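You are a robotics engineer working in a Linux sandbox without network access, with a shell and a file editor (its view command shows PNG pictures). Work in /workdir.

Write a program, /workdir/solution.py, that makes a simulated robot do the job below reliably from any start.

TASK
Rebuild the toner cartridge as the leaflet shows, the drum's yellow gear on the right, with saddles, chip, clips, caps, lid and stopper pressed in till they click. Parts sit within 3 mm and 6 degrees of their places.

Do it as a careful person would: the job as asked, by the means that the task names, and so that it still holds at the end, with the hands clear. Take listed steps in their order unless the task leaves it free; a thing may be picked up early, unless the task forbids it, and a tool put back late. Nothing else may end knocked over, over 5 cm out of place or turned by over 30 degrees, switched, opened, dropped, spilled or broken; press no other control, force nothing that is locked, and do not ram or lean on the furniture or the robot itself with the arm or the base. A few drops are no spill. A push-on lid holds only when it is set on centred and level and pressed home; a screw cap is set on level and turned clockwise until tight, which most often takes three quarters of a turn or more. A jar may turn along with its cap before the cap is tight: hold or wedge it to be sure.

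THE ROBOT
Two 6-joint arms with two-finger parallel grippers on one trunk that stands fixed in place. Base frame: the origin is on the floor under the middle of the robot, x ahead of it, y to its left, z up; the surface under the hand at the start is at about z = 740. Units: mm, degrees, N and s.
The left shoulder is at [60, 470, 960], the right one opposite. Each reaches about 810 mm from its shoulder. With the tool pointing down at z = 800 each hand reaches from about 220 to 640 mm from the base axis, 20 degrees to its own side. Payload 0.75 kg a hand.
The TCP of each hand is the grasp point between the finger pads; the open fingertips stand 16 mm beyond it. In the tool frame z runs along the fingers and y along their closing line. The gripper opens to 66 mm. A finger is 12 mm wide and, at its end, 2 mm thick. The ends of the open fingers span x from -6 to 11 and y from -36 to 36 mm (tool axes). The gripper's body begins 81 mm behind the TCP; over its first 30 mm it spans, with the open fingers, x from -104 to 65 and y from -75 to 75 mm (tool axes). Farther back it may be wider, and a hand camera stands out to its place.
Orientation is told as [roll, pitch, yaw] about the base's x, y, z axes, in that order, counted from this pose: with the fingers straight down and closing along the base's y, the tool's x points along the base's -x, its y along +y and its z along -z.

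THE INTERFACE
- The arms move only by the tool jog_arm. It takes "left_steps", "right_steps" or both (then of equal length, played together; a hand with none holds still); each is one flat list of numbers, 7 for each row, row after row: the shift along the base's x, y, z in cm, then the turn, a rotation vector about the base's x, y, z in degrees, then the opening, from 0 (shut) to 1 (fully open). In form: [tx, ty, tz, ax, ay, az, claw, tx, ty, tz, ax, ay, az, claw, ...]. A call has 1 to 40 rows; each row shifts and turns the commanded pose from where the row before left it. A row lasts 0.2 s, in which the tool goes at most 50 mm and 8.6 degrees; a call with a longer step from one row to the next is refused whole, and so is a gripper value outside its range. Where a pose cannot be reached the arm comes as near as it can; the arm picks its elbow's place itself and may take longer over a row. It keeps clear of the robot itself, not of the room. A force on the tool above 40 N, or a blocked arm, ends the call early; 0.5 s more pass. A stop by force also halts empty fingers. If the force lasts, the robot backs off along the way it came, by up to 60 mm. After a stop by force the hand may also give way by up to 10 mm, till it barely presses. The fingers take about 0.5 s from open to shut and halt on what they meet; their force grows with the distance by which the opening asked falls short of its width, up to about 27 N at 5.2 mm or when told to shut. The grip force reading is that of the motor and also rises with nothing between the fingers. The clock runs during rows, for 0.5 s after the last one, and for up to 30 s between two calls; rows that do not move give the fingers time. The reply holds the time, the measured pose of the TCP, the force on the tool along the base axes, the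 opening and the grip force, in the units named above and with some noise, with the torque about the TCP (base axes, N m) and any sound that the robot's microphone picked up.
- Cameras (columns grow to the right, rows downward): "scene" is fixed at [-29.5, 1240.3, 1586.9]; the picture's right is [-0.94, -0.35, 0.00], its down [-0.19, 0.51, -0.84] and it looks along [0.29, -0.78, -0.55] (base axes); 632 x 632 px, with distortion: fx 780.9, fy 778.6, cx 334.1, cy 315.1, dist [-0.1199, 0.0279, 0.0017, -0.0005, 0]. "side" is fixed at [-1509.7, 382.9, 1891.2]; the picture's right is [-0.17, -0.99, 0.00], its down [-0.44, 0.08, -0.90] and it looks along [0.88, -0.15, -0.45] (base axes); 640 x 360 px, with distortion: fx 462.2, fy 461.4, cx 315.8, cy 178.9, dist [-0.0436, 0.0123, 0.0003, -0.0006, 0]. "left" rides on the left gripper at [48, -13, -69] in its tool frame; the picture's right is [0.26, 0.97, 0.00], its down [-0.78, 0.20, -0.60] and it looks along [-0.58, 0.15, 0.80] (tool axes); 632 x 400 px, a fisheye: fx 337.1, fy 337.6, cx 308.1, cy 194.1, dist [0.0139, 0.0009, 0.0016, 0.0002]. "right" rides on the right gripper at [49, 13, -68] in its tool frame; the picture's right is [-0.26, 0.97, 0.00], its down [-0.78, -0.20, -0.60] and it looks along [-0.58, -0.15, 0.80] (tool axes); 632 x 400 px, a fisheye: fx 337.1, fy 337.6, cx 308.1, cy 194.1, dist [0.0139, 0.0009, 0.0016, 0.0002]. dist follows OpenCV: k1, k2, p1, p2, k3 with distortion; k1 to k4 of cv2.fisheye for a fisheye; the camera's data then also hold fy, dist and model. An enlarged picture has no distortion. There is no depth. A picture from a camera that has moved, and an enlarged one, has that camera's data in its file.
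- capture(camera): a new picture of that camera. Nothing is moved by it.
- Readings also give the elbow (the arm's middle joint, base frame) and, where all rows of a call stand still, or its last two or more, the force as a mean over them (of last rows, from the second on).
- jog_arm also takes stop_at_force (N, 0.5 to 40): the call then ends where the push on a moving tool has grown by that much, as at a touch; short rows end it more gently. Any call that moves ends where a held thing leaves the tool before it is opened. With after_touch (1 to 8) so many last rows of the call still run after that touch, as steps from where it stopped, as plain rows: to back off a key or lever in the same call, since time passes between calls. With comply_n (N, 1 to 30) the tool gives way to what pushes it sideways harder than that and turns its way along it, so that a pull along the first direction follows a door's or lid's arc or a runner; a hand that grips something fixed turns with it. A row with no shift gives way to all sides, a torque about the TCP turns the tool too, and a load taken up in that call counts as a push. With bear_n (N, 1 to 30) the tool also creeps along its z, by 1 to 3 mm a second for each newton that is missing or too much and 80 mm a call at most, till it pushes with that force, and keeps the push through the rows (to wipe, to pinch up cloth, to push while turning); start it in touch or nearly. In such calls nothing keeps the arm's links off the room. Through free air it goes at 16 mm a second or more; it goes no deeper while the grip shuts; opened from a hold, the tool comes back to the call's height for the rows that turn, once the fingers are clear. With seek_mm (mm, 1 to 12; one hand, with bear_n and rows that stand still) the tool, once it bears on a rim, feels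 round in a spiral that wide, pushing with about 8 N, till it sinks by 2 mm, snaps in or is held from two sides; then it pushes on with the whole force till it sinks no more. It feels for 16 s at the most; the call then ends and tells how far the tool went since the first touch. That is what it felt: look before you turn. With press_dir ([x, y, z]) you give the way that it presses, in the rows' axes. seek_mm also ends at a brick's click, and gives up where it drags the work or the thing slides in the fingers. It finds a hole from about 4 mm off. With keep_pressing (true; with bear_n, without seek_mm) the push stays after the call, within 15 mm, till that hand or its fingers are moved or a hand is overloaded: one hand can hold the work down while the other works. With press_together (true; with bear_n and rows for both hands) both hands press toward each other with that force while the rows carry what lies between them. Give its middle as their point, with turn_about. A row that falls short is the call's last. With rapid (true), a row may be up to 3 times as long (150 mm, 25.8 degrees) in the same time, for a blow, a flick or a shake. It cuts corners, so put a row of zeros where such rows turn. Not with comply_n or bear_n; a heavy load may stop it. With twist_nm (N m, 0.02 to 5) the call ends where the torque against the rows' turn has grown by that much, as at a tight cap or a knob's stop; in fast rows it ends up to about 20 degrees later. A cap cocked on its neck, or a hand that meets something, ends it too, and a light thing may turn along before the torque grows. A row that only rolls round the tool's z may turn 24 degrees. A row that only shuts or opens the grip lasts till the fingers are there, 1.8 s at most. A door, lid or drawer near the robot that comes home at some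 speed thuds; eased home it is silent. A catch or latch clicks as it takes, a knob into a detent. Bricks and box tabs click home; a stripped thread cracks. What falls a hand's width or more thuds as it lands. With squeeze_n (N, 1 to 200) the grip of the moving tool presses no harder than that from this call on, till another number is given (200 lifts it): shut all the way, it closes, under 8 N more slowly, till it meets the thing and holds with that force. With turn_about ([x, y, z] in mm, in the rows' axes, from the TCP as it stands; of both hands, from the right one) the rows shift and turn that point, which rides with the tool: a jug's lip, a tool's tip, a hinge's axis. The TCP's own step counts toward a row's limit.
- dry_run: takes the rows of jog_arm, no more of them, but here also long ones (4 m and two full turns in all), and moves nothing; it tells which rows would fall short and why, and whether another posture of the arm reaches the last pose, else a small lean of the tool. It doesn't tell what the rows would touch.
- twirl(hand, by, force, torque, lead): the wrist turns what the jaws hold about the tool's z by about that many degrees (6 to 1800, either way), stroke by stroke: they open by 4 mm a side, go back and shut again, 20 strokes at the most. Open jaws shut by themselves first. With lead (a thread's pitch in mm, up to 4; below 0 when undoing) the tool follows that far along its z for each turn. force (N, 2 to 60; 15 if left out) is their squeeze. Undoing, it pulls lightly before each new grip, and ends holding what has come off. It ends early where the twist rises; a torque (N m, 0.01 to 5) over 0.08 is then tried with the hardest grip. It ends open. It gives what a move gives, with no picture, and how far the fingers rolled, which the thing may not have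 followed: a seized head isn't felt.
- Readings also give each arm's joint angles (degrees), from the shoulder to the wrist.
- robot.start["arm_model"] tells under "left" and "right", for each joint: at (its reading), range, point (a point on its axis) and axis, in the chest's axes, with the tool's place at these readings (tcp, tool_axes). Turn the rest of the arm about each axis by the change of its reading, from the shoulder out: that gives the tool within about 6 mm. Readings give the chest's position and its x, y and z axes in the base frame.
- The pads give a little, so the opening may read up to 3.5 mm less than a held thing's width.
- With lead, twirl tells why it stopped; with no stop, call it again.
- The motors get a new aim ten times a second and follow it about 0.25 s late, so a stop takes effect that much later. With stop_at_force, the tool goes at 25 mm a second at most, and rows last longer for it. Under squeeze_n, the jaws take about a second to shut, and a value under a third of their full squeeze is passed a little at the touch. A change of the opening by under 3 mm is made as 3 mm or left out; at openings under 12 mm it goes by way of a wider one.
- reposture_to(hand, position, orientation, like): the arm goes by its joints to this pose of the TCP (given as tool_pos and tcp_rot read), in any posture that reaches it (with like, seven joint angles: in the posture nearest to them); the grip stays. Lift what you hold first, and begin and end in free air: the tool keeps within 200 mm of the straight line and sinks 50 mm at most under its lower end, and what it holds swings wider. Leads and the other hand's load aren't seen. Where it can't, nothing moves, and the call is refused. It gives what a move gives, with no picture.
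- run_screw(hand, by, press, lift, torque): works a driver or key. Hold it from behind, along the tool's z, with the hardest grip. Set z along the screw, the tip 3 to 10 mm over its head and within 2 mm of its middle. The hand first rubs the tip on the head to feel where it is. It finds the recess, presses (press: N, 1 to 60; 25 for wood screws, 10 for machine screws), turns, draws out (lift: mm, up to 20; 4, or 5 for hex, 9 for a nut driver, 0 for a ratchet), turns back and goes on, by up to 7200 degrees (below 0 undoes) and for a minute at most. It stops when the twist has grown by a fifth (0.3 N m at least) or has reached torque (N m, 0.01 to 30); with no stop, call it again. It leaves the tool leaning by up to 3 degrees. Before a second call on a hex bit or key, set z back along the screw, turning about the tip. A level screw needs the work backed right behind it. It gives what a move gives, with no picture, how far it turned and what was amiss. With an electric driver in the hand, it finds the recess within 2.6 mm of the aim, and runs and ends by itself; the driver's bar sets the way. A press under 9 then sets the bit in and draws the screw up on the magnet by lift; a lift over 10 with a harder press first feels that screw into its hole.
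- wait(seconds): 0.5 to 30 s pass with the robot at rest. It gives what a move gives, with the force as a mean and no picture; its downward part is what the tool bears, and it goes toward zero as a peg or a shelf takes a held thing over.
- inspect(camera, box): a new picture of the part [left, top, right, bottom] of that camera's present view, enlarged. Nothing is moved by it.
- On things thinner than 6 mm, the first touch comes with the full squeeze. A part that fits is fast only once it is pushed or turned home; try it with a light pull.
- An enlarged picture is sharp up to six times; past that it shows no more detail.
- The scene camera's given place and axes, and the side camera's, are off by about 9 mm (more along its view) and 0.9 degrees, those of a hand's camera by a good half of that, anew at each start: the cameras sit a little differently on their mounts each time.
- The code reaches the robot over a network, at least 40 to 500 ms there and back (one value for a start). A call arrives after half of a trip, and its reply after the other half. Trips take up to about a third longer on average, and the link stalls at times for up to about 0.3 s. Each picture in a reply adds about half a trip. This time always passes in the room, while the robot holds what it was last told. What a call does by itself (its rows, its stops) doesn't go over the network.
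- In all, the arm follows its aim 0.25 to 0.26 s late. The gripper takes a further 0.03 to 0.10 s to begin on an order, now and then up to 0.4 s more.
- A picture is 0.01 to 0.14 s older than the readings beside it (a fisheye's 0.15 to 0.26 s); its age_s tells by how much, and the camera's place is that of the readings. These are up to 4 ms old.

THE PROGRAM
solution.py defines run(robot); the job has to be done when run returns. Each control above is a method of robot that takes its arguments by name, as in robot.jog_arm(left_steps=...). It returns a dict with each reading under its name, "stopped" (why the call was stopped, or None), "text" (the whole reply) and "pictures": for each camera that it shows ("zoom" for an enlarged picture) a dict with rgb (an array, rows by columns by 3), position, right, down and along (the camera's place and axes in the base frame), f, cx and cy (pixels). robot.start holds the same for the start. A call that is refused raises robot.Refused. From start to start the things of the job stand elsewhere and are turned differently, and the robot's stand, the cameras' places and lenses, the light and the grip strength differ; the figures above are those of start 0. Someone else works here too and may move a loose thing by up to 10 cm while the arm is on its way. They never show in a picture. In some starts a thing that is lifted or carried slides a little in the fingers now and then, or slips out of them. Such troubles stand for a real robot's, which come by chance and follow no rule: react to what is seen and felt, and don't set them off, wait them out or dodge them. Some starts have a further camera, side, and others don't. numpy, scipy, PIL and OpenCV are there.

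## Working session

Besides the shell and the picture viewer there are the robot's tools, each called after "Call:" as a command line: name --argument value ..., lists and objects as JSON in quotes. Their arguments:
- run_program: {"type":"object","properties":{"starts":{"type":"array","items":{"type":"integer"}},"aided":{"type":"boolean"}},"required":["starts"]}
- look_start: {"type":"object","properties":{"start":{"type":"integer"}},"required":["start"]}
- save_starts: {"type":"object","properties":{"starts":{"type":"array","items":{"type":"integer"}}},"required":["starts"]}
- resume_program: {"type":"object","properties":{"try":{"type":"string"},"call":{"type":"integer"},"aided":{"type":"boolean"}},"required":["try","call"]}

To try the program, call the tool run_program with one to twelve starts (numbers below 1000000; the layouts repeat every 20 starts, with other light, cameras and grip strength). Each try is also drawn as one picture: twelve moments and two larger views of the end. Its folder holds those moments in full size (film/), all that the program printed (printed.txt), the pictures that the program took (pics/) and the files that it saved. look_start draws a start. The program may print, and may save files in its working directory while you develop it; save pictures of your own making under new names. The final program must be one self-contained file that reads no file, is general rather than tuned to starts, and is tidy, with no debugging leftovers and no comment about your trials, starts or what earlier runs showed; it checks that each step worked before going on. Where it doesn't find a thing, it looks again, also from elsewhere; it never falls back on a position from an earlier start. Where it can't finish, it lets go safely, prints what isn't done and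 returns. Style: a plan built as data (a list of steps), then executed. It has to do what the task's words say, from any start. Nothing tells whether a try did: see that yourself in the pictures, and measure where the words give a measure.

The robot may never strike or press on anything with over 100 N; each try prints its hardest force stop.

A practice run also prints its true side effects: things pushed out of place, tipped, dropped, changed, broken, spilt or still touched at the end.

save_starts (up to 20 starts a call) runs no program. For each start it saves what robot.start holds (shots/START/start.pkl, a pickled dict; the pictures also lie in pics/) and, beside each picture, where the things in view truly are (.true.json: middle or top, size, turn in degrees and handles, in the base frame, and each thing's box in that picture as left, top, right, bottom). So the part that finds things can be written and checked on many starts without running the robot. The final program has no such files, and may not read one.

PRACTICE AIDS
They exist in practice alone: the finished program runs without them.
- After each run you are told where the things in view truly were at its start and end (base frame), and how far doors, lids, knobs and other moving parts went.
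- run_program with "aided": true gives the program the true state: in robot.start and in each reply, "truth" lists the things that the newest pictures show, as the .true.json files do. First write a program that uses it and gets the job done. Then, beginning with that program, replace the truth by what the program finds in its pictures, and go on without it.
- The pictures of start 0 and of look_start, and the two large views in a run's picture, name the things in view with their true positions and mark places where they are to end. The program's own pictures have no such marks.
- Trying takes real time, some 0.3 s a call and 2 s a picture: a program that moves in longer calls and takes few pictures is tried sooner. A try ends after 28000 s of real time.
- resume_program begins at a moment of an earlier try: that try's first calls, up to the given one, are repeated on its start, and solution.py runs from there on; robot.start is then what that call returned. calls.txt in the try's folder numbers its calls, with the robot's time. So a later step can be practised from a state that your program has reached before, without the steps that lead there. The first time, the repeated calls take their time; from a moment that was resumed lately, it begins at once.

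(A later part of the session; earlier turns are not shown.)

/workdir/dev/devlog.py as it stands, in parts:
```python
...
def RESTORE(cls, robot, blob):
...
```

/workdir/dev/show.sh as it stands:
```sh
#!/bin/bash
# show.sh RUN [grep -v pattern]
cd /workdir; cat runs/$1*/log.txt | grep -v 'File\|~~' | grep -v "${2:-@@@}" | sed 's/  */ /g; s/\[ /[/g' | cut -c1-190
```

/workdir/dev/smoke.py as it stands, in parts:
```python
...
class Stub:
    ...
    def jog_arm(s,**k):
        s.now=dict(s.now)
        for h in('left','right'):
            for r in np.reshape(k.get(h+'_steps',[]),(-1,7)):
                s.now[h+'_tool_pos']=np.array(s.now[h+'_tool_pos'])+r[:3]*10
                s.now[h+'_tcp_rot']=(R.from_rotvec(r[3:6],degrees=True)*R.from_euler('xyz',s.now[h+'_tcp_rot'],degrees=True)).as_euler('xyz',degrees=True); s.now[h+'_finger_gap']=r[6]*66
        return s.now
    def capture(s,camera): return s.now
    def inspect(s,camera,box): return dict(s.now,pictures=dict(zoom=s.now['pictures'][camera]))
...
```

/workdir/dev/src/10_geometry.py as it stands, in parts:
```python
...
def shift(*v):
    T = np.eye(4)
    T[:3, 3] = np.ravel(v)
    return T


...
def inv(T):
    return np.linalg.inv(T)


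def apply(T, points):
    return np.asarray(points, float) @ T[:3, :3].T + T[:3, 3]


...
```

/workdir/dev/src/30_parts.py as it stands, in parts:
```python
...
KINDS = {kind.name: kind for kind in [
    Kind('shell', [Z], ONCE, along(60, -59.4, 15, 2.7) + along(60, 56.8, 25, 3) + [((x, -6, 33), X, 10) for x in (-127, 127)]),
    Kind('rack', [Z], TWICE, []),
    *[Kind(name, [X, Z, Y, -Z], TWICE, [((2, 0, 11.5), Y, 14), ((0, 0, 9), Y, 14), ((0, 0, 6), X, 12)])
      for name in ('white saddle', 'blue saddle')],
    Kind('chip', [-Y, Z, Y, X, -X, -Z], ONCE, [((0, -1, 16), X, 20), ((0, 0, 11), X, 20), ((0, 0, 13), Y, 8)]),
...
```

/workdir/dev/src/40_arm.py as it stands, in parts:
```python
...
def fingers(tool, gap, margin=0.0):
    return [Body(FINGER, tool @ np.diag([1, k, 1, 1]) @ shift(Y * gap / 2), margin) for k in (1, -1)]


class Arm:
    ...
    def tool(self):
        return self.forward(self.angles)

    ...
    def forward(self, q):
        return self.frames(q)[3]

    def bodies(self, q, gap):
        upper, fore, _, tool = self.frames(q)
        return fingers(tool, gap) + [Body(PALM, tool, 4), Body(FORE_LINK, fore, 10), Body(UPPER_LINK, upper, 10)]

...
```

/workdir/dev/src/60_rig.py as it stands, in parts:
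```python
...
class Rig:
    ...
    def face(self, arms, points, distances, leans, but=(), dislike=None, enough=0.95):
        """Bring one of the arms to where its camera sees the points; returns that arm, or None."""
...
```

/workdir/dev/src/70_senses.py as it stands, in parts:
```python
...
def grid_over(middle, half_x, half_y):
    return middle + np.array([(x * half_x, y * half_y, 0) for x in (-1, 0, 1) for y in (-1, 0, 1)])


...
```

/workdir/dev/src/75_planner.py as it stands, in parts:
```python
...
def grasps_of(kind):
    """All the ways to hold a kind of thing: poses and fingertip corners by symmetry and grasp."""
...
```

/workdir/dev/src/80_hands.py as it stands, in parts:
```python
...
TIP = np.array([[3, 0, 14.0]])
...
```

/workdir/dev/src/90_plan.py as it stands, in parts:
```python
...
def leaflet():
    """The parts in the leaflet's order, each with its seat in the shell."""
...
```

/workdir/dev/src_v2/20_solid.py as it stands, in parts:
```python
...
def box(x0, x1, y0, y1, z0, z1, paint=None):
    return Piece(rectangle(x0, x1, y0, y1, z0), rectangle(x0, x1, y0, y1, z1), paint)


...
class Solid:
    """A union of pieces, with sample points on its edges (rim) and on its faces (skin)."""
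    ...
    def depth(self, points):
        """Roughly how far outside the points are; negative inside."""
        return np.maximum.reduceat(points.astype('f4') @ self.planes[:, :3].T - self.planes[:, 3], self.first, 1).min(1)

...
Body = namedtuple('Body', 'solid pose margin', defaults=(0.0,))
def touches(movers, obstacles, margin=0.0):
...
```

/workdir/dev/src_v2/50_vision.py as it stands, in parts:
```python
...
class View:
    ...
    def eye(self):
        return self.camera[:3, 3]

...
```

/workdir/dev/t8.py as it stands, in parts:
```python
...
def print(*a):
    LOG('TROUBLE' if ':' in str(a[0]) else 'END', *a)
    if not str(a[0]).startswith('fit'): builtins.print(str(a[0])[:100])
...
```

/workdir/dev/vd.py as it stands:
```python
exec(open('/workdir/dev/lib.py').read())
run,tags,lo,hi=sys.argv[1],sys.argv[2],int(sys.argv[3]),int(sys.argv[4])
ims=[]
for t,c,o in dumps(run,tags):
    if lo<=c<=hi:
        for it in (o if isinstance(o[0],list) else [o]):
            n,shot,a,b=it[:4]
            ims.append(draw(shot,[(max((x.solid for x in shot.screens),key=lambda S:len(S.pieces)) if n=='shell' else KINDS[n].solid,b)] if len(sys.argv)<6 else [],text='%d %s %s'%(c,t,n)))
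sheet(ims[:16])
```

```bash
cd /workdir; sed -n '349,356p' runs/036_start41/calls.txt | cut -c1-400; ls runs/036_start41/pics | sed -n '1,5p'; ls runs/036_start41/pics | grep -a '^03[3-5]\|^3[3-5]'
```

```text
349 1270.8 s jog_arm
350 1272.6 s jog_arm
351 1275.5 s jog_arm
352 1278.3 s jog_arm
353 1286.3 s jog_arm
354 1286.5 s inspect
355 1295.7 s jog_arm
356 1300.2 s jog_arm
000_left.json
000_left.png
000_right.json
000_right.png
000_scene.json
330_zoom.json
330_zoom.png
336_zoom.json
336_zoom.png
338_zoom.json
338_zoom.png
350_zoom.json
350_zoom.png
355_zoom.json
355_zoom.png
358_left.json
358_left.png
```

```bash
cd /workdir; export OMP_NUM_THREADS=1 OPENBLAS_NUM_THREADS=1; cat >> dev/lib.py <<'EOF'
def restore(run,call):
    """offline rig at a saved state; arms follow perfectly and record their paths"""
    g=globals(); keep={k:g[k] for k in('LOG','DUMP')}; exec(open('/workdir/dev/devlog.py').read(),g); g.update(keep)
    class R: start={}
    r,step=RESTORE(Hands,R(),open(glob.glob(f'/workdir/runs/{run}*')[0]+'/state%04d.pkl'%call,'rb').read()); r.paths=[]
    def follow(a,path,hold=False,trust=1): r.paths.append((a,[a.angles]+list(path))); a.reading=path[-1]-a.offset
    for a in r.arms: a.follow=partial(follow,a)
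    return r
def clearance(bodies,obst):
    return min(float(o.solid.depth(apply(inv(o.pose)@b.pose,b.solid.probes)).min()) for b in bodies for o in obst)
EOF
cat > dev/t_a.py <<'EOF'
exec(open('/workdir/dev/lib.py').read())
r=restore('036_start41',352); sh=r.shell
print([(a.hand,a.angles,a.tool[:3,3],a.gap) for a in r.arms])
arm=r.face(r.arms, apply(sh.pose, grid_over(Z * 25, 120, 55)), (260, 320), (0, 15), [sh])
for a,p in r.paths:
    print(a.hand,len(p))
    for q in p[:16]: print(q,apply(a.forward(q),TIP)[0],round(clearance(a.bodies(q,a.gap)[:3],[sh.body]),1),round(clearance(a.bodies(q,a.gap),a.twin.bodies(a.twin.angles,66)),1))
EOF
python3 dev/t_a.py; python3 - <<'EOF'
from PIL import Image
ims=[Image.open('/workdir/runs/036_start41/pics/%s.png'%n).convert('RGB') for n in('336_zoom','338_zoom','350_zoom','355_zoom')]
W=Image.new('RGB',(1400,350))
for k,i in enumerate(ims): i.thumbnail((350,350)); W.paste(i,(350*k,0))
W.save('/workdir/dev/m.png')
EOF
```

```text
[('left', array([  37.01,   19.55,   86.1 ,    2.95,   70.79, -103.17]), array([420.11, 186.42, 942.56]), 26.2), ('right', array([ 51.98,  48.67,  77.98,  63.63,  28.17, -86.74]), array([376.45,  71.95, 795.29]), 17.1)]
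right 33
[ 51.98  48.67  77.98  63.63  28.17 -86.74] [376.69  79.94 783.41] 16.9 72.7
[ 51.98  48.61  77.98  63.46  28.23 -86.87] [376.58  79.87 783.78] 16.8 73.0
[ 51.99  48.46  77.97  62.96  28.41 -87.26] [376.27  79.68 784.88] 16.6 74.1
[ 51.99  48.2   77.95  62.12  28.72 -87.92] [375.76  79.32 786.69] 17.8 75.9
[ 52.    47.85  77.93  60.96  29.14 -88.83] [375.08  78.78 789.17] 20.1 78.5
[ 52.01  47.4   77.9   59.48  29.67 -89.98] [374.27  78.   792.27] 21.1 81.9
[ 52.02  46.86  77.86  57.71  30.32 -91.36] [373.39  76.93 795.94] 22.1 82.6
[ 52.03  46.23  77.81  55.66  31.07 -92.97] [372.48  75.52 800.11] 25.9 82.4
[ 52.05  45.53  77.77  53.34  31.91 -94.78] [371.63  73.71 804.71] 30.2 82.9
[ 52.06  44.75  77.71  50.79  32.84 -96.78] [370.91  71.45 809.69] 34.9 76.6
[ 52.08  43.91  77.65  48.02  33.84 -98.94] [370.39  68.69 814.97] 39.8 73.3
[  52.1    43.     77.59   45.06   34.92 -101.26] [370.17  65.42 820.52] 42.2 69.3
[  52.11   42.05   77.52   41.95   36.05 -103.69] [370.32  61.61 826.28] 46.8 68.8
[  52.13   41.06   77.46   38.7    37.23 -106.23] [370.9   57.26 832.24] 52.1 68.7
[  52.15   40.04   77.38   35.36   38.45 -108.85] [371.97  52.41 838.35] 57.3 68.0
[  52.17   39.     77.31   31.95   39.69 -111.51] [373.57  47.08 844.63] 63.0 67.1
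```

View /workdir/dev/m.png

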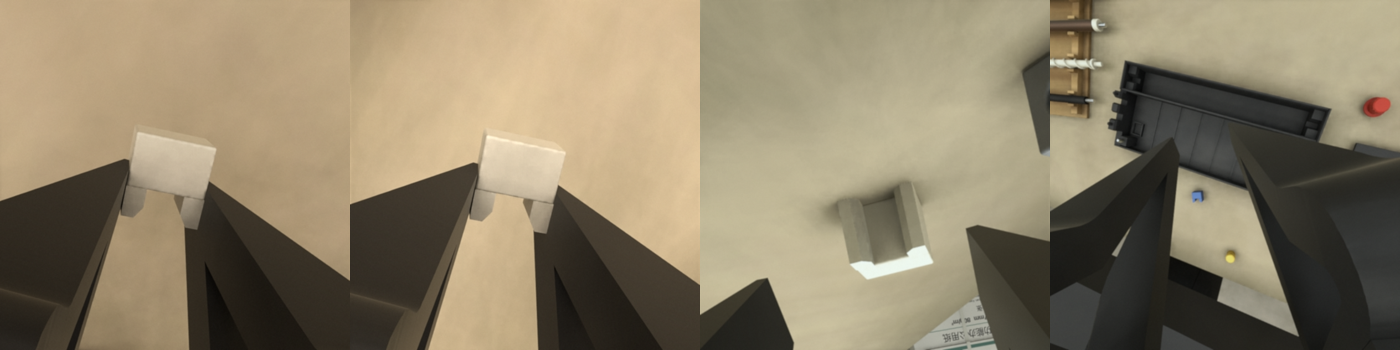

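```bash
cd /workdir; cat > dev/pic.py <<'EOF'
"""pic.py RUN LO HI: the program's pictures between these calls"""
import sys,glob
from PIL import Image,ImageDraw
d=glob.glob('/workdir/runs/%s*'%sys.argv[1])[0]; lo,hi=map(int,sys.argv[2:4])
calls=[int(l.split()[0]) for l in open(d+'/calls.txt') if l.split()[-1] in('inspect','capture')]
pics=sorted((p for p in glob.glob(d+'/pics/*.png') if int(p.split('/')[-1].split('_')[0])>0),key=lambda p:int(p.split('/')[-1].split('_')[0]))
print(len(calls),len(pics)); calls=calls[len(calls)-len(pics):]
S=[(c,p) for c,p in zip(calls,pics) if lo<=c<=hi][:12]; n=min(4,len(S)); k=1400//n if n>2 else 640
W=Image.new('RGB',(k*n,k*-(-len(S)//n)))
for i,(c,p) in enumerate(S):
    im=Image.open(p).convert('RGB').point(lambda v:255*(v/255)**.75); im.thumbnail((k,k)); ImageDraw.Draw(im).text((3,3),str(c),(255,0,255)); W.paste(im,(i%n*k,i//n*k))
W.save('/workdir/dev/m.png')
EOF
python3 dev/pic.py 036_start41 334 376
```

```text
365 365
```

View /workdir/dev/m.png

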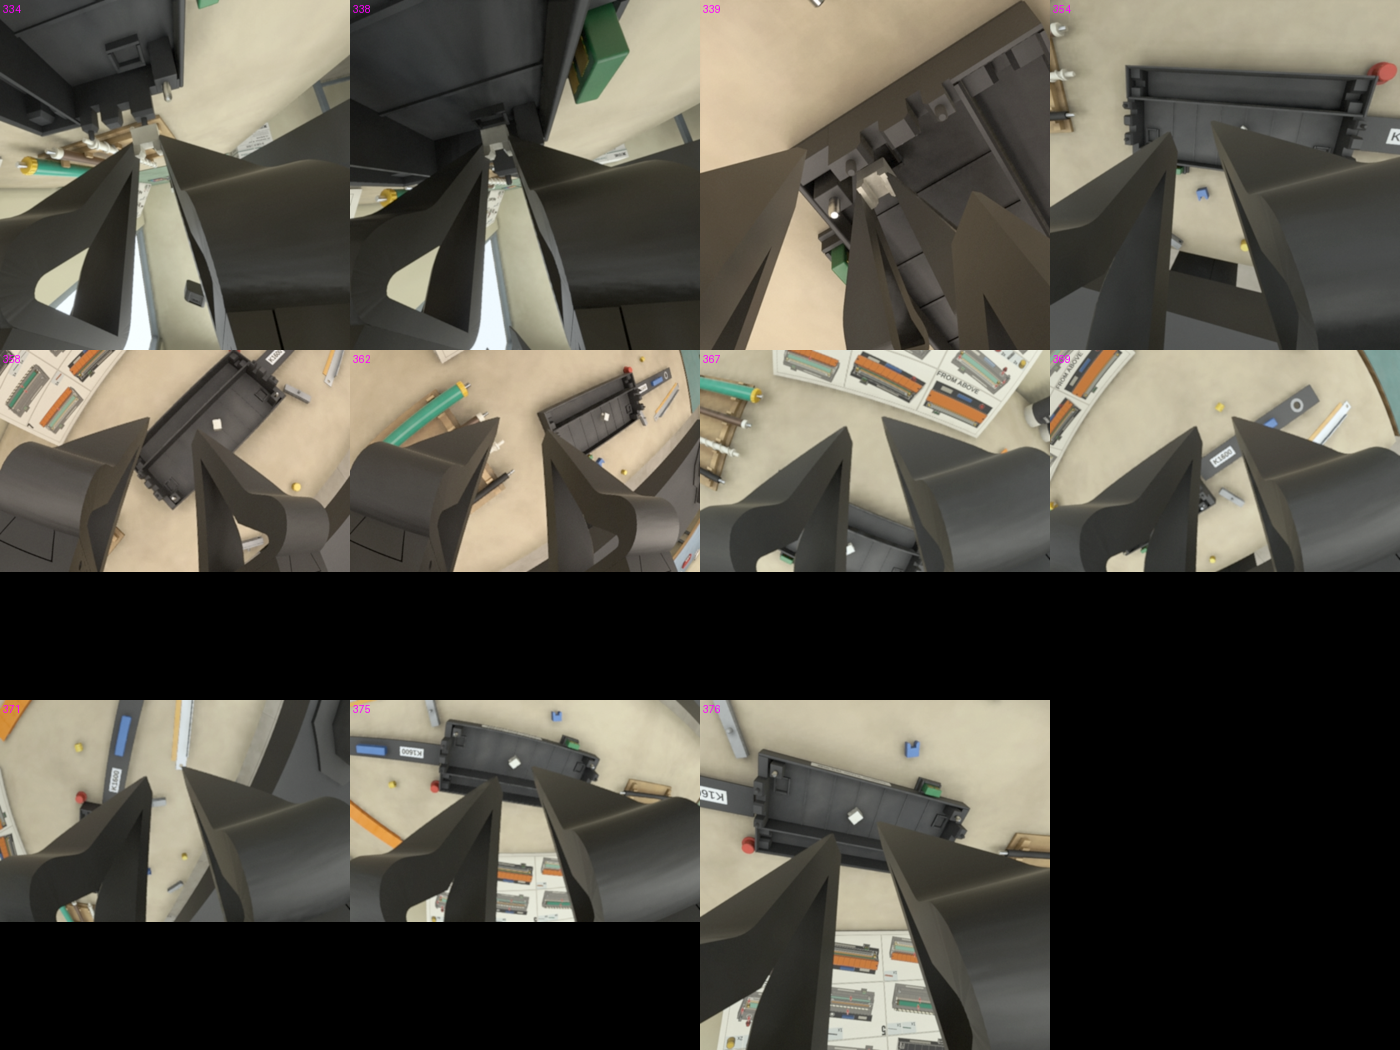

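```bash
cd /workdir; cat > solution.py <<'EOF'
import numpy as np
from scipy.spatial.transform import Rotation as R
np.set_printoptions(precision=1,suppress=True)
def run(robot):
    s=robot.start; z=R.from_euler('xyz',s['right_tcp_rot'],degrees=True).as_matrix()[:,2]*-1
    def show(r):
        p=robot.inspect(camera='left',box=[220,110,400,290])
        T={t['name']:t for t in p['truth']}
        print(np.array(r['right_tool_pos']),r['right_finger_gap'],r['right_grip_force'],r['right_contact_force'],[(np.array(T[n]['centre']),T[n]['yaw'],T[n]['tilt']) for n in('cartridge shell','white roller saddle') if n in T],r['text'].split('\n')[-1][:30])
    show(s); robot.capture(camera='right')
    for k in range(7):
        show(robot.jog_arm(right_steps=[*(-z*.15),0,0,0,17.5/66]*3))
    robot.capture(camera='right')
EOF
```

```text
(no output)
```

Call:
resume_program --try "036_start41" --call 350 --aided true

```text
start 41: the program ran to its end; ended at 1283 s after 17 calls; force stops 0; side effects: tc saddle0 is still touched; tc shell is still touched; picture: runs/037_start41/film.png
truly, at the start (base frame, mm): cartridge shell middle [498.0, -10.0, 763.0], turned -89.0 degrees; charge roller middle [386.0, 292.0, 762.0], turned -82.0 degrees; toner auger middle [438.0, 299.0, 763.0], turned -82.0 degrees; developer roller middle [490.0, 306.0, 763.0], turned -82.0 degrees; imaging drum middle [541.0, 313.0, 768.0], turned -82.0 degrees; drum wiper middle [330.0, -389.0, 746.0], turned -79.0 degrees; drum cover middle [593.0, -389.0, 745.0], turned -127.0 degrees; white roller saddle middle [337.0, 136.0, 746.0], turned 143.0 degrees; wiper clip middle [398.0, -5.0, 746.0], turned -85.0 degrees; bearing cap middle [215.0, 45.0, 746.0], turned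 151.0 degrees; blue roller saddle middle [305.0, -9.0, 746.0], turned 21.0 degrees; wiper clip middle [233.0, -78.0, 746.0], turned 22.0 degrees; bearing cap middle [318.0, -149.0, 746.0], turned -71.0 degrees; counter chip middle [359.0, 77.0, 744.0], turned 129.0 degrees; hopper lid middle [410.0, -310.0, 750.0], turned -90.0 degrees; hopper stopper middle [387.0, -133.0, 750.0], turned 106.0 degrees
truly, at the end (base frame, mm): cartridge shell middle [381.0, -23.0, 771.0], turned -95.0 degrees; charge roller middle [386.0, 292.0, 762.0], turned -82.0 degrees; toner auger middle [438.0, 299.0, 763.0], turned -82.0 degrees; developer roller middle [490.0, 306.0, 763.0], turned -82.0 degrees; imaging drum middle [541.0, 313.0, 768.0], turned -82.0 degrees; drum wiper middle [330.0, -389.0, 746.0], turned -79.0 degrees; drum cover middle [593.0, -389.0, 745.0], turned -127.0 degrees; white roller saddle middle [371.0, 87.0, 765.0], turned -95.0 degrees; wiper clip middle [484.0, -276.0, 746.0], turned -158.0 degrees; bearing cap middle [215.0, 45.0, 746.0], turned 151.0 degrees; blue roller saddle middle [305.0, -9.0, 746.0], turned 21.0 degrees; wiper clip middle [233.0, -78.0, 746.0], turned 22.0 degrees; bearing cap middle [336.0, -199.0, 750.0], turned 111.0 degrees; counter chip middle [327.0, 52.0, 766.0], turned 86.0 degrees; hopper lid middle [410.0, -310.0, 750.0], turned -90.0 degrees; hopper stopper middle [471.0, -183.0, 750.0], turned 104.0 degrees
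[369.6 103.1 766.9] 17.1 0.3 [3.3, 4.4, -1.8] [(array([390.,   0., 764.]), -92.0, 0), (array([375., 108., 752.]), -93.0, 1)] chest axes: [[1.0, 0.0, 0.0], 
[368.1 101.5 766.9] 16.9 0.1 [7.6, 9.4, -4.0] [(array([388.,  -2., 764.]), -92.0, 0), (array([374., 107., 752.]), -93.0, 1)] chest axes: [[1.0, 0.0, 0.0], 
[365.9  98.3 766.9] 16.9 0.1 [7.8, 9.6, -5.8] [(array([385.,  -6., 764.]), -93.0, 0), (array([372., 103., 752.]), -93.0, 0)] chest axes: [[1.0, 0.0, 0.0], 
[364.4  94.4 767.2] 17.1 0.0 [7.2, 11.1, -6.0] [(array([383., -10., 764.]), -93.0, 1), (array([370.,  99., 752.]), -93.0, 0)] chest axes: [[1.0, 0.0, 0.0], 
[364.3  90.8 768.9] 17.1 0.0 [6.9, 10.0, -8.5] [(array([382., -13., 765.]), -93.0, 1), (array([370.,  96., 754.]), -94.0, 1)] chest axes: [[1.0, 0.0, 0.0], 
[365.2  87.6 772.2] 17.1 0.2 [6.1, 10.9, -8.8] [(array([382., -17., 767.]), -94.0, 1), (array([371.,  93., 757.]), -94.0, 1)] chest axes: [[1.0, 0.0, 0.0], 
[365.5  85.  775.2] 17.1 0.1 [6.3, 9.9, -8.4] [(array([381., -20., 769.]), -94.0, 2), (array([371.,  90., 760.]), -95.0, 2)] chest axes: [[1.0, 0.0, 0.0], 
[365.3  81.8 780. ] 17.1 0.0 [7.5, 10.8, -6.9] [(array([381., -23., 771.]), -95.0, 3), (array([371.,  87., 765.]), -95.0, 3)] chest axes: [[1.0, 0.0, 0.0],
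```

```bash
cd /workdir; ls runs/037_start41/pics; python3 - <<'EOF'
from PIL import Image
import glob
P=sorted(glob.glob('/workdir/runs/037_start41/pics/*.png')); P=[p for p in P if '/000' not in p]
W=Image.new('RGB',(1400,1000))
for k,p in enumerate([P[0],P[-2],P[1],P[-1]]):
    i=Image.open(p).convert('RGB').point(lambda v:255*(v/255)**.6); i.thumbnail((700,600)); W.paste(i,(700*(k%2),600*(k//2)))
W.save('/workdir/dev/m.png')
EOF
```

```text
402_zoom.json
402_zoom.png
403_right.json
403_right.png
405_zoom.json
405_zoom.png
407_zoom.json
407_zoom.png
409_zoom.json
409_zoom.png
411_zoom.json
411_zoom.png
413_zoom.json
413_zoom.png
415_zoom.json
415_zoom.png
417_zoom.json
417_zoom.png
418_right.json
418_right.png
```

View /workdir/dev/m.png

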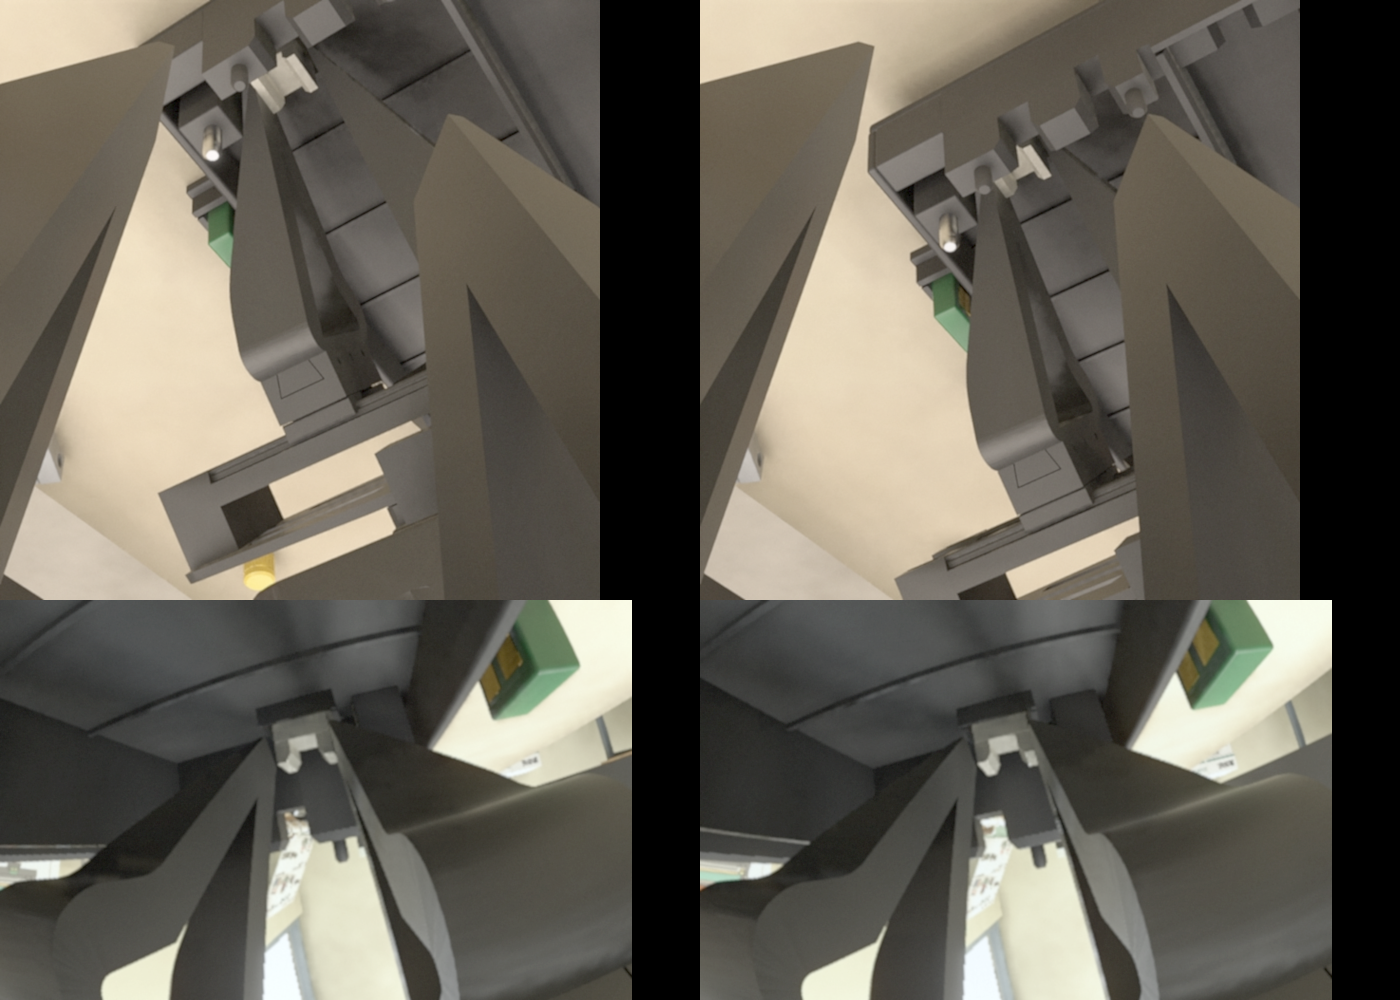

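```bash
cd /workdir; export OMP_NUM_THREADS=1 OPENBLAS_NUM_THREADS=1; python3 dev/vd.py 036_start41 'recognise|hand' 284 339
```

```text
(no output)
```

View /workdir/dev/m.png

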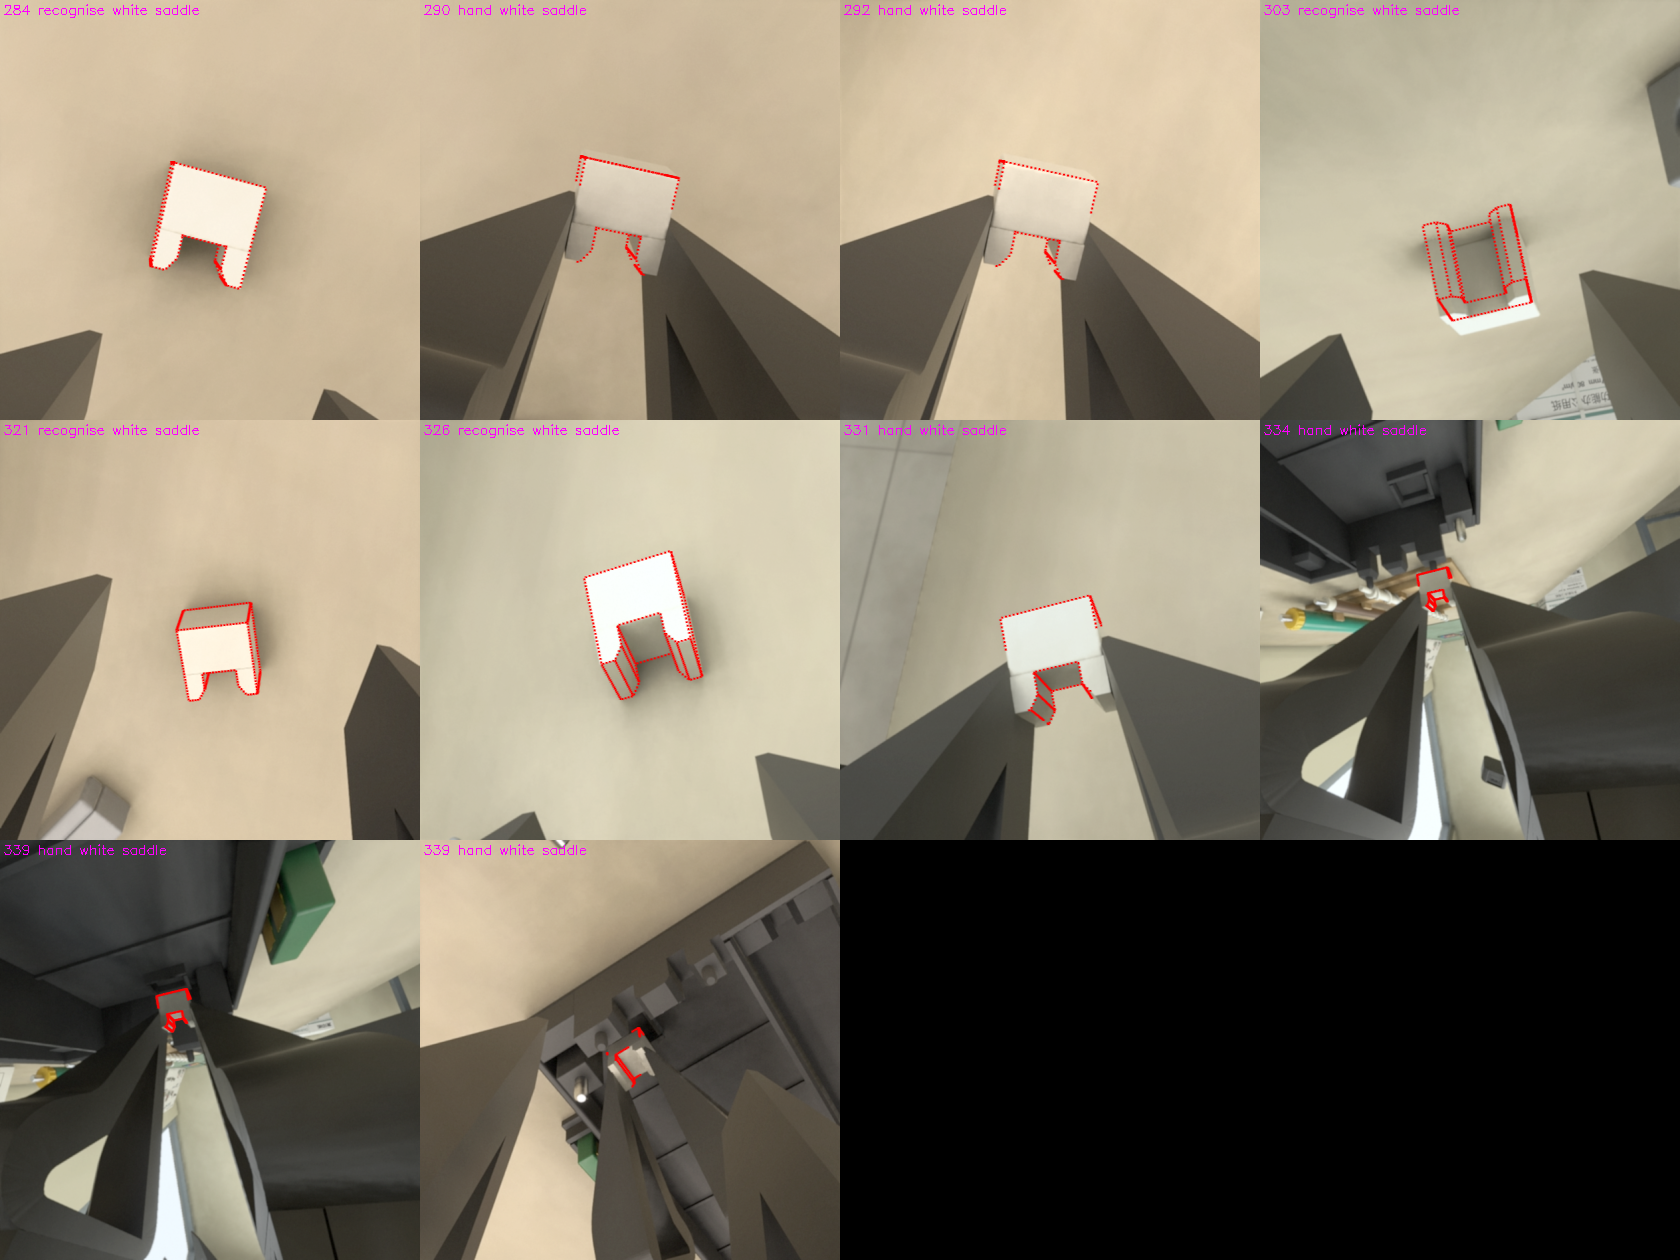

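```bash
cd /workdir; export OMP_NUM_THREADS=1 OPENBLAS_NUM_THREADS=1; cat > dev/t_a.py <<'EOF'
exec(open('/workdir/dev/lib.py').read())
P=leaflet(); 
for idx in (1,):
  p=P[idx]; G=grasps_of(p.kind); shell=[Body(KINDS['shell'].solid,np.eye(4))]
  for s in range(len(p.kind.same)):
    for g,w in enumerate(G.widths):
        T=p.seat@G.poses[s,g]; lean=np.degrees(np.arccos(-T[2,2]))
        if lean>56 or s: continue
        if touches(fingers(shift(0,0,0)@T@shift(-Z*1.5),w+2),shell,.3) and touches(fingers(p.seat@G.poses[1,g]@shift(-Z*1.5),w+2),shell,.3): continue
        T=min((p.seat@G.poses[k,g] for k in (0,1)),key=lambda T:touches(fingers(T@shift(-Z*1.5),w+2),shell,.3))
        post=[Body(Solid([box(-118.2,-105.85,-54.7,-42.3,4,29.8)],5),np.eye(4))]
        d=[next((d for d in np.arange(-2,10,.5) if touches(fingers(T@shift(Z*d),w),o,0)),10) for o in(shell,post)]
        if T[1,1]>0: print(w,round(lean),np.sign(T[0,2]),'tip',apply(inv(p.seat)@T,[3,0,16]),'deeper ok',d,G.costs[g].round(2))
EOF
python3 dev/t_a.py
```

```text
14 22 -1.0 tip [ 2.   0.  11.5] deeper ok [np.float64(2.5), np.float64(2.5)] 0.5
14 30 -1.0 tip [ 2.   0.  11.5] deeper ok [np.float64(5.0), np.float64(6.0)] 0.5
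14 30 -1.0 tip [1.   0.   9.77] deeper ok [np.float64(3.0), np.float64(4.0)] 0.25
14 38 -1.0 tip [ 2.   0.  11.5] deeper ok [np.float64(5.0), np.float64(6.0)] 0.5
14 38 -1.0 tip [0.78 0.   9.91] deeper ok [np.float64(3.0), np.float64(4.0)] 0.25
14 45 -1.0 tip [ 2.   0.  11.5] deeper ok [np.float64(4.5), np.float64(8.5)] 0.5
14 45 -1.0 tip [ 0.59  0.   10.09] deeper ok [np.float64(2.5), np.float64(6.5)] 0.25
14 45 -1.0 tip [-1.18  0.    8.32] deeper ok [np.float64(0.0), np.float64(4.0)] 0.05
14 52 -1.0 tip [ 2.   0.  11.5] deeper ok [np.float64(4.5), 10] 0.5
14 52 -1.0 tip [ 0.41  0.   10.28] deeper ok [np.float64(2.5), np.float64(8.5)] 0.25
14 52 -1.0 tip [-1.57  0.    8.76] deeper ok [np.float64(0.0), np.float64(6.0)] 0.05
14 53 -1.0 tip [-2.   0.  11.5] deeper ok [np.float64(4.5), np.float64(5.5)] 0.5
14 53 -1.0 tip [-3.59  0.   10.28] deeper ok [np.float64(2.5), np.float64(3.5)] 0.25
14 45 -1.0 tip [-2.   0.  11.5] deeper ok [np.float64(4.0), np.float64(4.0)] 0.5
14 45 -1.0 tip [-3.41  0.   10.09] deeper ok [np.float64(2.0), np.float64(2.0)] 0.25
14 38 -1.0 tip [0. 0. 9.] deeper ok [np.float64(1.5), np.float64(3.0)] 0.5
14 45 -1.0 tip [-0.  0.  9.] deeper ok [np.float64(1.0), np.float64(5.5)] 0.5
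14 52 -1.0 tip [0. 0. 9.] deeper ok [np.float64(0.5), np.float64(8.0)] 0.5
14 53 -1.0 tip [0. 0. 9.] deeper ok [np.float64(0.5), np.float64(8.0)] 0.5
14 45 -1.0 tip [0. 0. 9.] deeper ok [np.float64(1.0), np.float64(5.5)] 0.5
14 38 -1.0 tip [0. 0. 9.] deeper ok [np.float64(1.5), np.float64(3.0)] 0.5
```

```bash
cd /workdir; dev/show.sh 036_start41 'fits\|approach\|    press\|close in\|workplace\|  shell' | awk -F'[][]' '$2>=420 && $2<=640' | cut -c1-150
```

```text
[423] recognise charge roller 0.96 0.88 [386.7 294.38 761.65] [-0. -0. 1.] -82 [0.96 0.96]
[423] take charge roller left 24 [0.45 -0.45 -0.13 0.01 -0. -0.03]
[428] gripped 10.8 12 [0.83 0.74 -0.69 0.2 -0.13 0.18]
[430] in hand charge roller 1.0 [-0.14 0.19 0.35 0. -0.61 0.11] 10.8
[434] in hand charge roller 1.0 [0.02 0.03 -0.05 0.05 0.41 -0.36] 10.8
[434] joint 0.8 1.0 [0.07 0.64 0.98 -0.07 -0.05 -0.1 ]
[437] observer True
[439] in hand charge roller 0.87 [0.32 -0.23 -1.11 0.05 -0.15 -0.06] 10.8
[439] joint 0.66 0.86 [0.16 0.05 0.34 0.01 -0.04 0.04]
[441] down (0, 0) [0.04 -0.5 0.26 0.04 -0.96 0.17]
[444] in hand charge roller 0.67 [-0.15 0.04 0.53 -0.04 0.03 -0.01] 10.8
[444] joint 0.67 0.67 [-0.06 -0.08 -0.03 0.01 -0. -0.01]
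[444] rests [-0.18 -0.32 -0.09 -0.18 -0.88 -0.11]
[449] joint 0.68 0.54 [-0.39 0.02 -1.07 -0.13 -0.01 -0.11]
[449] seated 0.54 [-0.31 0.79 2.61 -0.29 -0.87 0.45]
[449] TROUBLE fit the charge roller: the charge roller has not sunk into its seat
[452] STEP 5 fit the charge roller
[454] find shell 0.67 [0.18 0.38 0.46 -0.2 -0.05 0. ]
[454] plan charge roller 0.02 R(381,-15,up2)1°w12=0.0 R(381,-15,up2)0°w12=0.0
[460] recognise charge roller 0.78 1.0 [381.75 -11.39 758.1 ] [-0.01 0. 1. ] 93 [0.78 0.71]
[460] take charge roller right 24 [0.31 3.73 -0.1 0.01 0. 0.28]
[464] gripped 10.8 12 [0.05 -0.02 -0.22 0.05 0.1 0.02]
[466] in hand charge roller 1.0 [-0.03 -0.02 0.85 -0.05 -0.6 -0.24] 10.8
[468] in hand charge roller 1.0 [-0.01 -0.09 0.33 -0.03 0.24 0.08] 10.8
[468] joint 0.71 1.0 [0.47 -0.17 0.69 -0.01 -0.08 0.66]
[472] observer True
[474] in hand charge roller 0.82 [-1.15 0.12 -0.51 -0.17 0.69 0.19] 10.8
[474] joint 0.62 0.83 [-0.25 -1.16 0.69 0.03 0.07 -0.78]
[477] down (0, 0) [-1.43 0.97 2.48 -1.43 1.32 3.24]
[481] in hand charge roller 0.58 [-0.46 -0.21 0.94 0.02 -0.65 0.21] 10.8
[481] joint 0.62 0.59 [0.19 -0.02 0.24 0.02 0.07 0.04]
[481] rests [-2.2 1.6 1.72 -2.2 2.65 1.14]
[486] joint 0.62 0.7 [0.14 0.48 -0.24 0.17 0.1 0.41]
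[486] seated 0.7 [-0.21 -0.49 -0.46 -0.17 3.36 -1.34]
[486] TROUBLE fit the charge roller: the charge roller has not sunk into its seat
[489] STEP 5 fit the charge roller
[491] find shell 0.58 [0.52 -0.03 0.29 0.46 -0.09 -0.04]
[491] plan charge roller 0.53 R(383,-15,up2)0°w12=0.3 R(382,-16,up2)0°w12=0.3
[496] recognise charge roller 0.93 0.97 [383.61 -15.93 757. ] [-0. 0.01 1. ] 91 [0.93 0.93]
[496] take charge roller right 24 [-0.1 0.02 -0.05 -0. -0. 0.04]
[502] gripped 10.8 12 [1.53 0.87 -0.11 0.3 -0.26 -0.05]
[504] in hand charge roller 1.0 [-0. -0.04 0.23 -0.02 -0.26 -0.12] 10.8
[506] in hand charge roller 0.97 [-0. -0.04 0.16 -0.01 0.12 0.03] 10.8
[506] joint 0.7 0.97 [-0.24 -0.18 0.71 -0. 0.06 0.23]
[510] observer True
[512] in hand charge roller 0.76 [-0.53 0.03 -0.91 -0.03 -0.54 0.04] 10.8
[512] joint 0.69 0.79 [0.24 0.51 0.22 0.03 0.04 0.07]
[518] down (0, 0) [-0.94 0.91 1.33 -0.94 0.75 1.87]
[522] in hand charge roller 0.78 [-0.6 -0.03 0.78 -0.03 0.4 0.04] 10.8
[522] joint 0.7 0.78 [0.36 0.35 -0.12 0.05 0.05 -0.07]
[522] rests [-1.54 0.73 0.6 -1.54 1.1 -0.82]
[527] joint 0.68 0.81 [-0.29 -1.5 0.13 0.22 0.02 0.1 ]
[527] seated 0.81 [-1.62 0.5 -0.88 -1.62 1.85 -1.36]
[527] TROUBLE fit the charge roller: the charge roller has not sunk into its seat
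[530] STEP 5 fit the charge roller
[532] find shell 0.58 [-0.42 0.42 1.1 -0.12 0.58 -0.06]
[532] plan charge roller 0.53 R(384,-15,up2)1°w12=0.3 R(382,-16,up2)0°w12=0.3
[538] recognise charge roller 0.8 1.0 [383.45 -16.13 756.43] [0. 0.01 1. ] 92 [0.8 0.78]
[538] take charge roller right 24 [-0.65 -0.61 0.03 -0. -0. -0.13]
[544] gripped 10.8 12 [0.42 0.02 -1.33 0.1 -0.16 -0.04]
[546] in hand charge roller 0.99 [0. -0.17 0.14 -0.02 -0.38 0.15] 10.8
[548] in hand charge roller 1.0 [0. -0.05 0.25 -0.02 0.26 0.03] 10.8
[548] joint 0.8 1.0 [-0.04 -0.42 1.09 0.02 0. 0. ]
[551] observer True
[553] in hand charge roller 0.75 [1.06 0.21 -0.62 -0.15 -0.69 -0.15] 10.8
[553] joint 0.65 0.75 [-0.1 -0.16 -0.21 0. -0.02 0. ]
[558] down (0, 0) [0.29 1.21 0.01 0.29 0.81 0.04]
[561] in hand charge roller 0.74 [-0.07 -0.02 0.23 0.05 0.55 0.15] 10.8
[561] joint 0.64 0.73 [0.21 -0.13 0.17 -0.01 0.02 -0.04]
[561] rests [0.86 0.42 -1.17 0.86 0.49 0.29]
[566] joint 0.68 0.78 [-0.03 0.11 -0.33 0.04 0.07 0.24]
[566] seated 0.78 [0.95 -0.09 -0.61 0.95 0.75 -1.4 ]
[566] STATE 6
[566] STEP 6 fit the developer roller
[568] find shell 0.64 [0.94 -1.17 0.24 0.04 -0.01 -0.22]
[568] plan developer roller 0.15 L(489,309,up2)8°w14=0.0 L(415,-17,up2)12°w14=0.1
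[573] recognise developer roller 0.8 0.92 [489.8 310.57 762.78] [-0. 0. 1.] -82 [0.8 0.8]
[573] take developer roller left 26 [0.16 0.74 0.08 -0. -0. 0.02]
[578] gripped 13.0 14 [0.65 -1.19 -0.93 0.11 -0.18 0.24]
[580] in hand developer roller 1.0 [0.07 0.15 0.19 0.03 0.24 0.04] 13.0
[583] in hand developer roller 1.0 [-0.49 0. -1.11 -0.16 1.29 -0.69] 13.0
[583] joint 0.54 1.0 [-0.47 -0.07 1.09 -0.02 -0.11 0.17]
[585] observer True
[587] in hand developer roller 0.89 [0.06 -0.32 -0.93 -0.19 -1.36 0.42] 13.0
[587] joint 0.69 0.89 [0.24 1.25 -0.45 -0.04 0.02 -0.23]
[590] down (0, 0) [1.15 0.34 2.49 1.15 0.07 2.8 ]
[594] in hand developer roller 0.87 [-0.22 0.13 0.37 -0.02 -1.15 0.04] 13.0
[594] joint 0.7 0.89 [1.24 -0.33 0.06 -0.08 0.01 0.29]
[594] rests [1.27 -2.01 5.53 1.35 0.67 -0.09]
[599] joint 0.7 0.89 [1.57 -0.13 0.26 0.16 0.08 -0.27]
[599] seated 0.89 [-0.89 0.74 -0.14 -0.86 -0.3 3.32]
[599] TROUBLE fit the developer roller: the developer roller has not sunk into its seat
[602] STEP 6 fit the developer roller
[604] find shell 0.61 [-0.48 0.33 0.76 0.07 0.33 0.04]
[604] plan developer roller 0.08 R(418,-15,up2)8°w14=0.0 R(417,-15,up2)8°w14=0.0
[609] recognise developer roller 0.88 0.97 [419.06 -15.23 769.48] [0.01 -0.17 0.98] 93 [0.88 0.37]
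[609] take developer roller right 17.5 [0.8 0.19 -0.07 -0. -0. 0. ]
[618] gripped 13.0 14 [0.09 -0.23 -0.02 -0.17 0.17 0.03]
[620] in hand developer roller 1.0 [-0.05 -0.07 0.13 0.01 -0.5 -0. ] 13.0
[622] in hand developer roller 0.89 [-0.31 -0.08 0.6 0.07 -2.44 -0.08] 13.0
[622] joint 0.74 0.83 [-0.34 0.85 0.86 0.1 0.17 0.21]
[626] observer True
[628] in hand developer roller 0.54 [2.73 0.28 -0.99 -0.11 -0.08 -0.54] 13.0
[628] joint 0.6 0.57 [-0.12 -0.32 -0.08 0.01 0.02 -0.17]
[632] down (0, 0) [-0.73 0.11 2.45 -0.73 1.48 2.52]
[636] in hand developer roller 0.92 [-1.31 -0.04 1.31 0.02 -0.01 0.28] 13.0
[636] joint 0.63 0.92 [0.4 -0.4 0.12 0.06 0.06 -0.61]
[636] rests [-0.35 0.4 0.65 -0.35 0.22 0.64]
```

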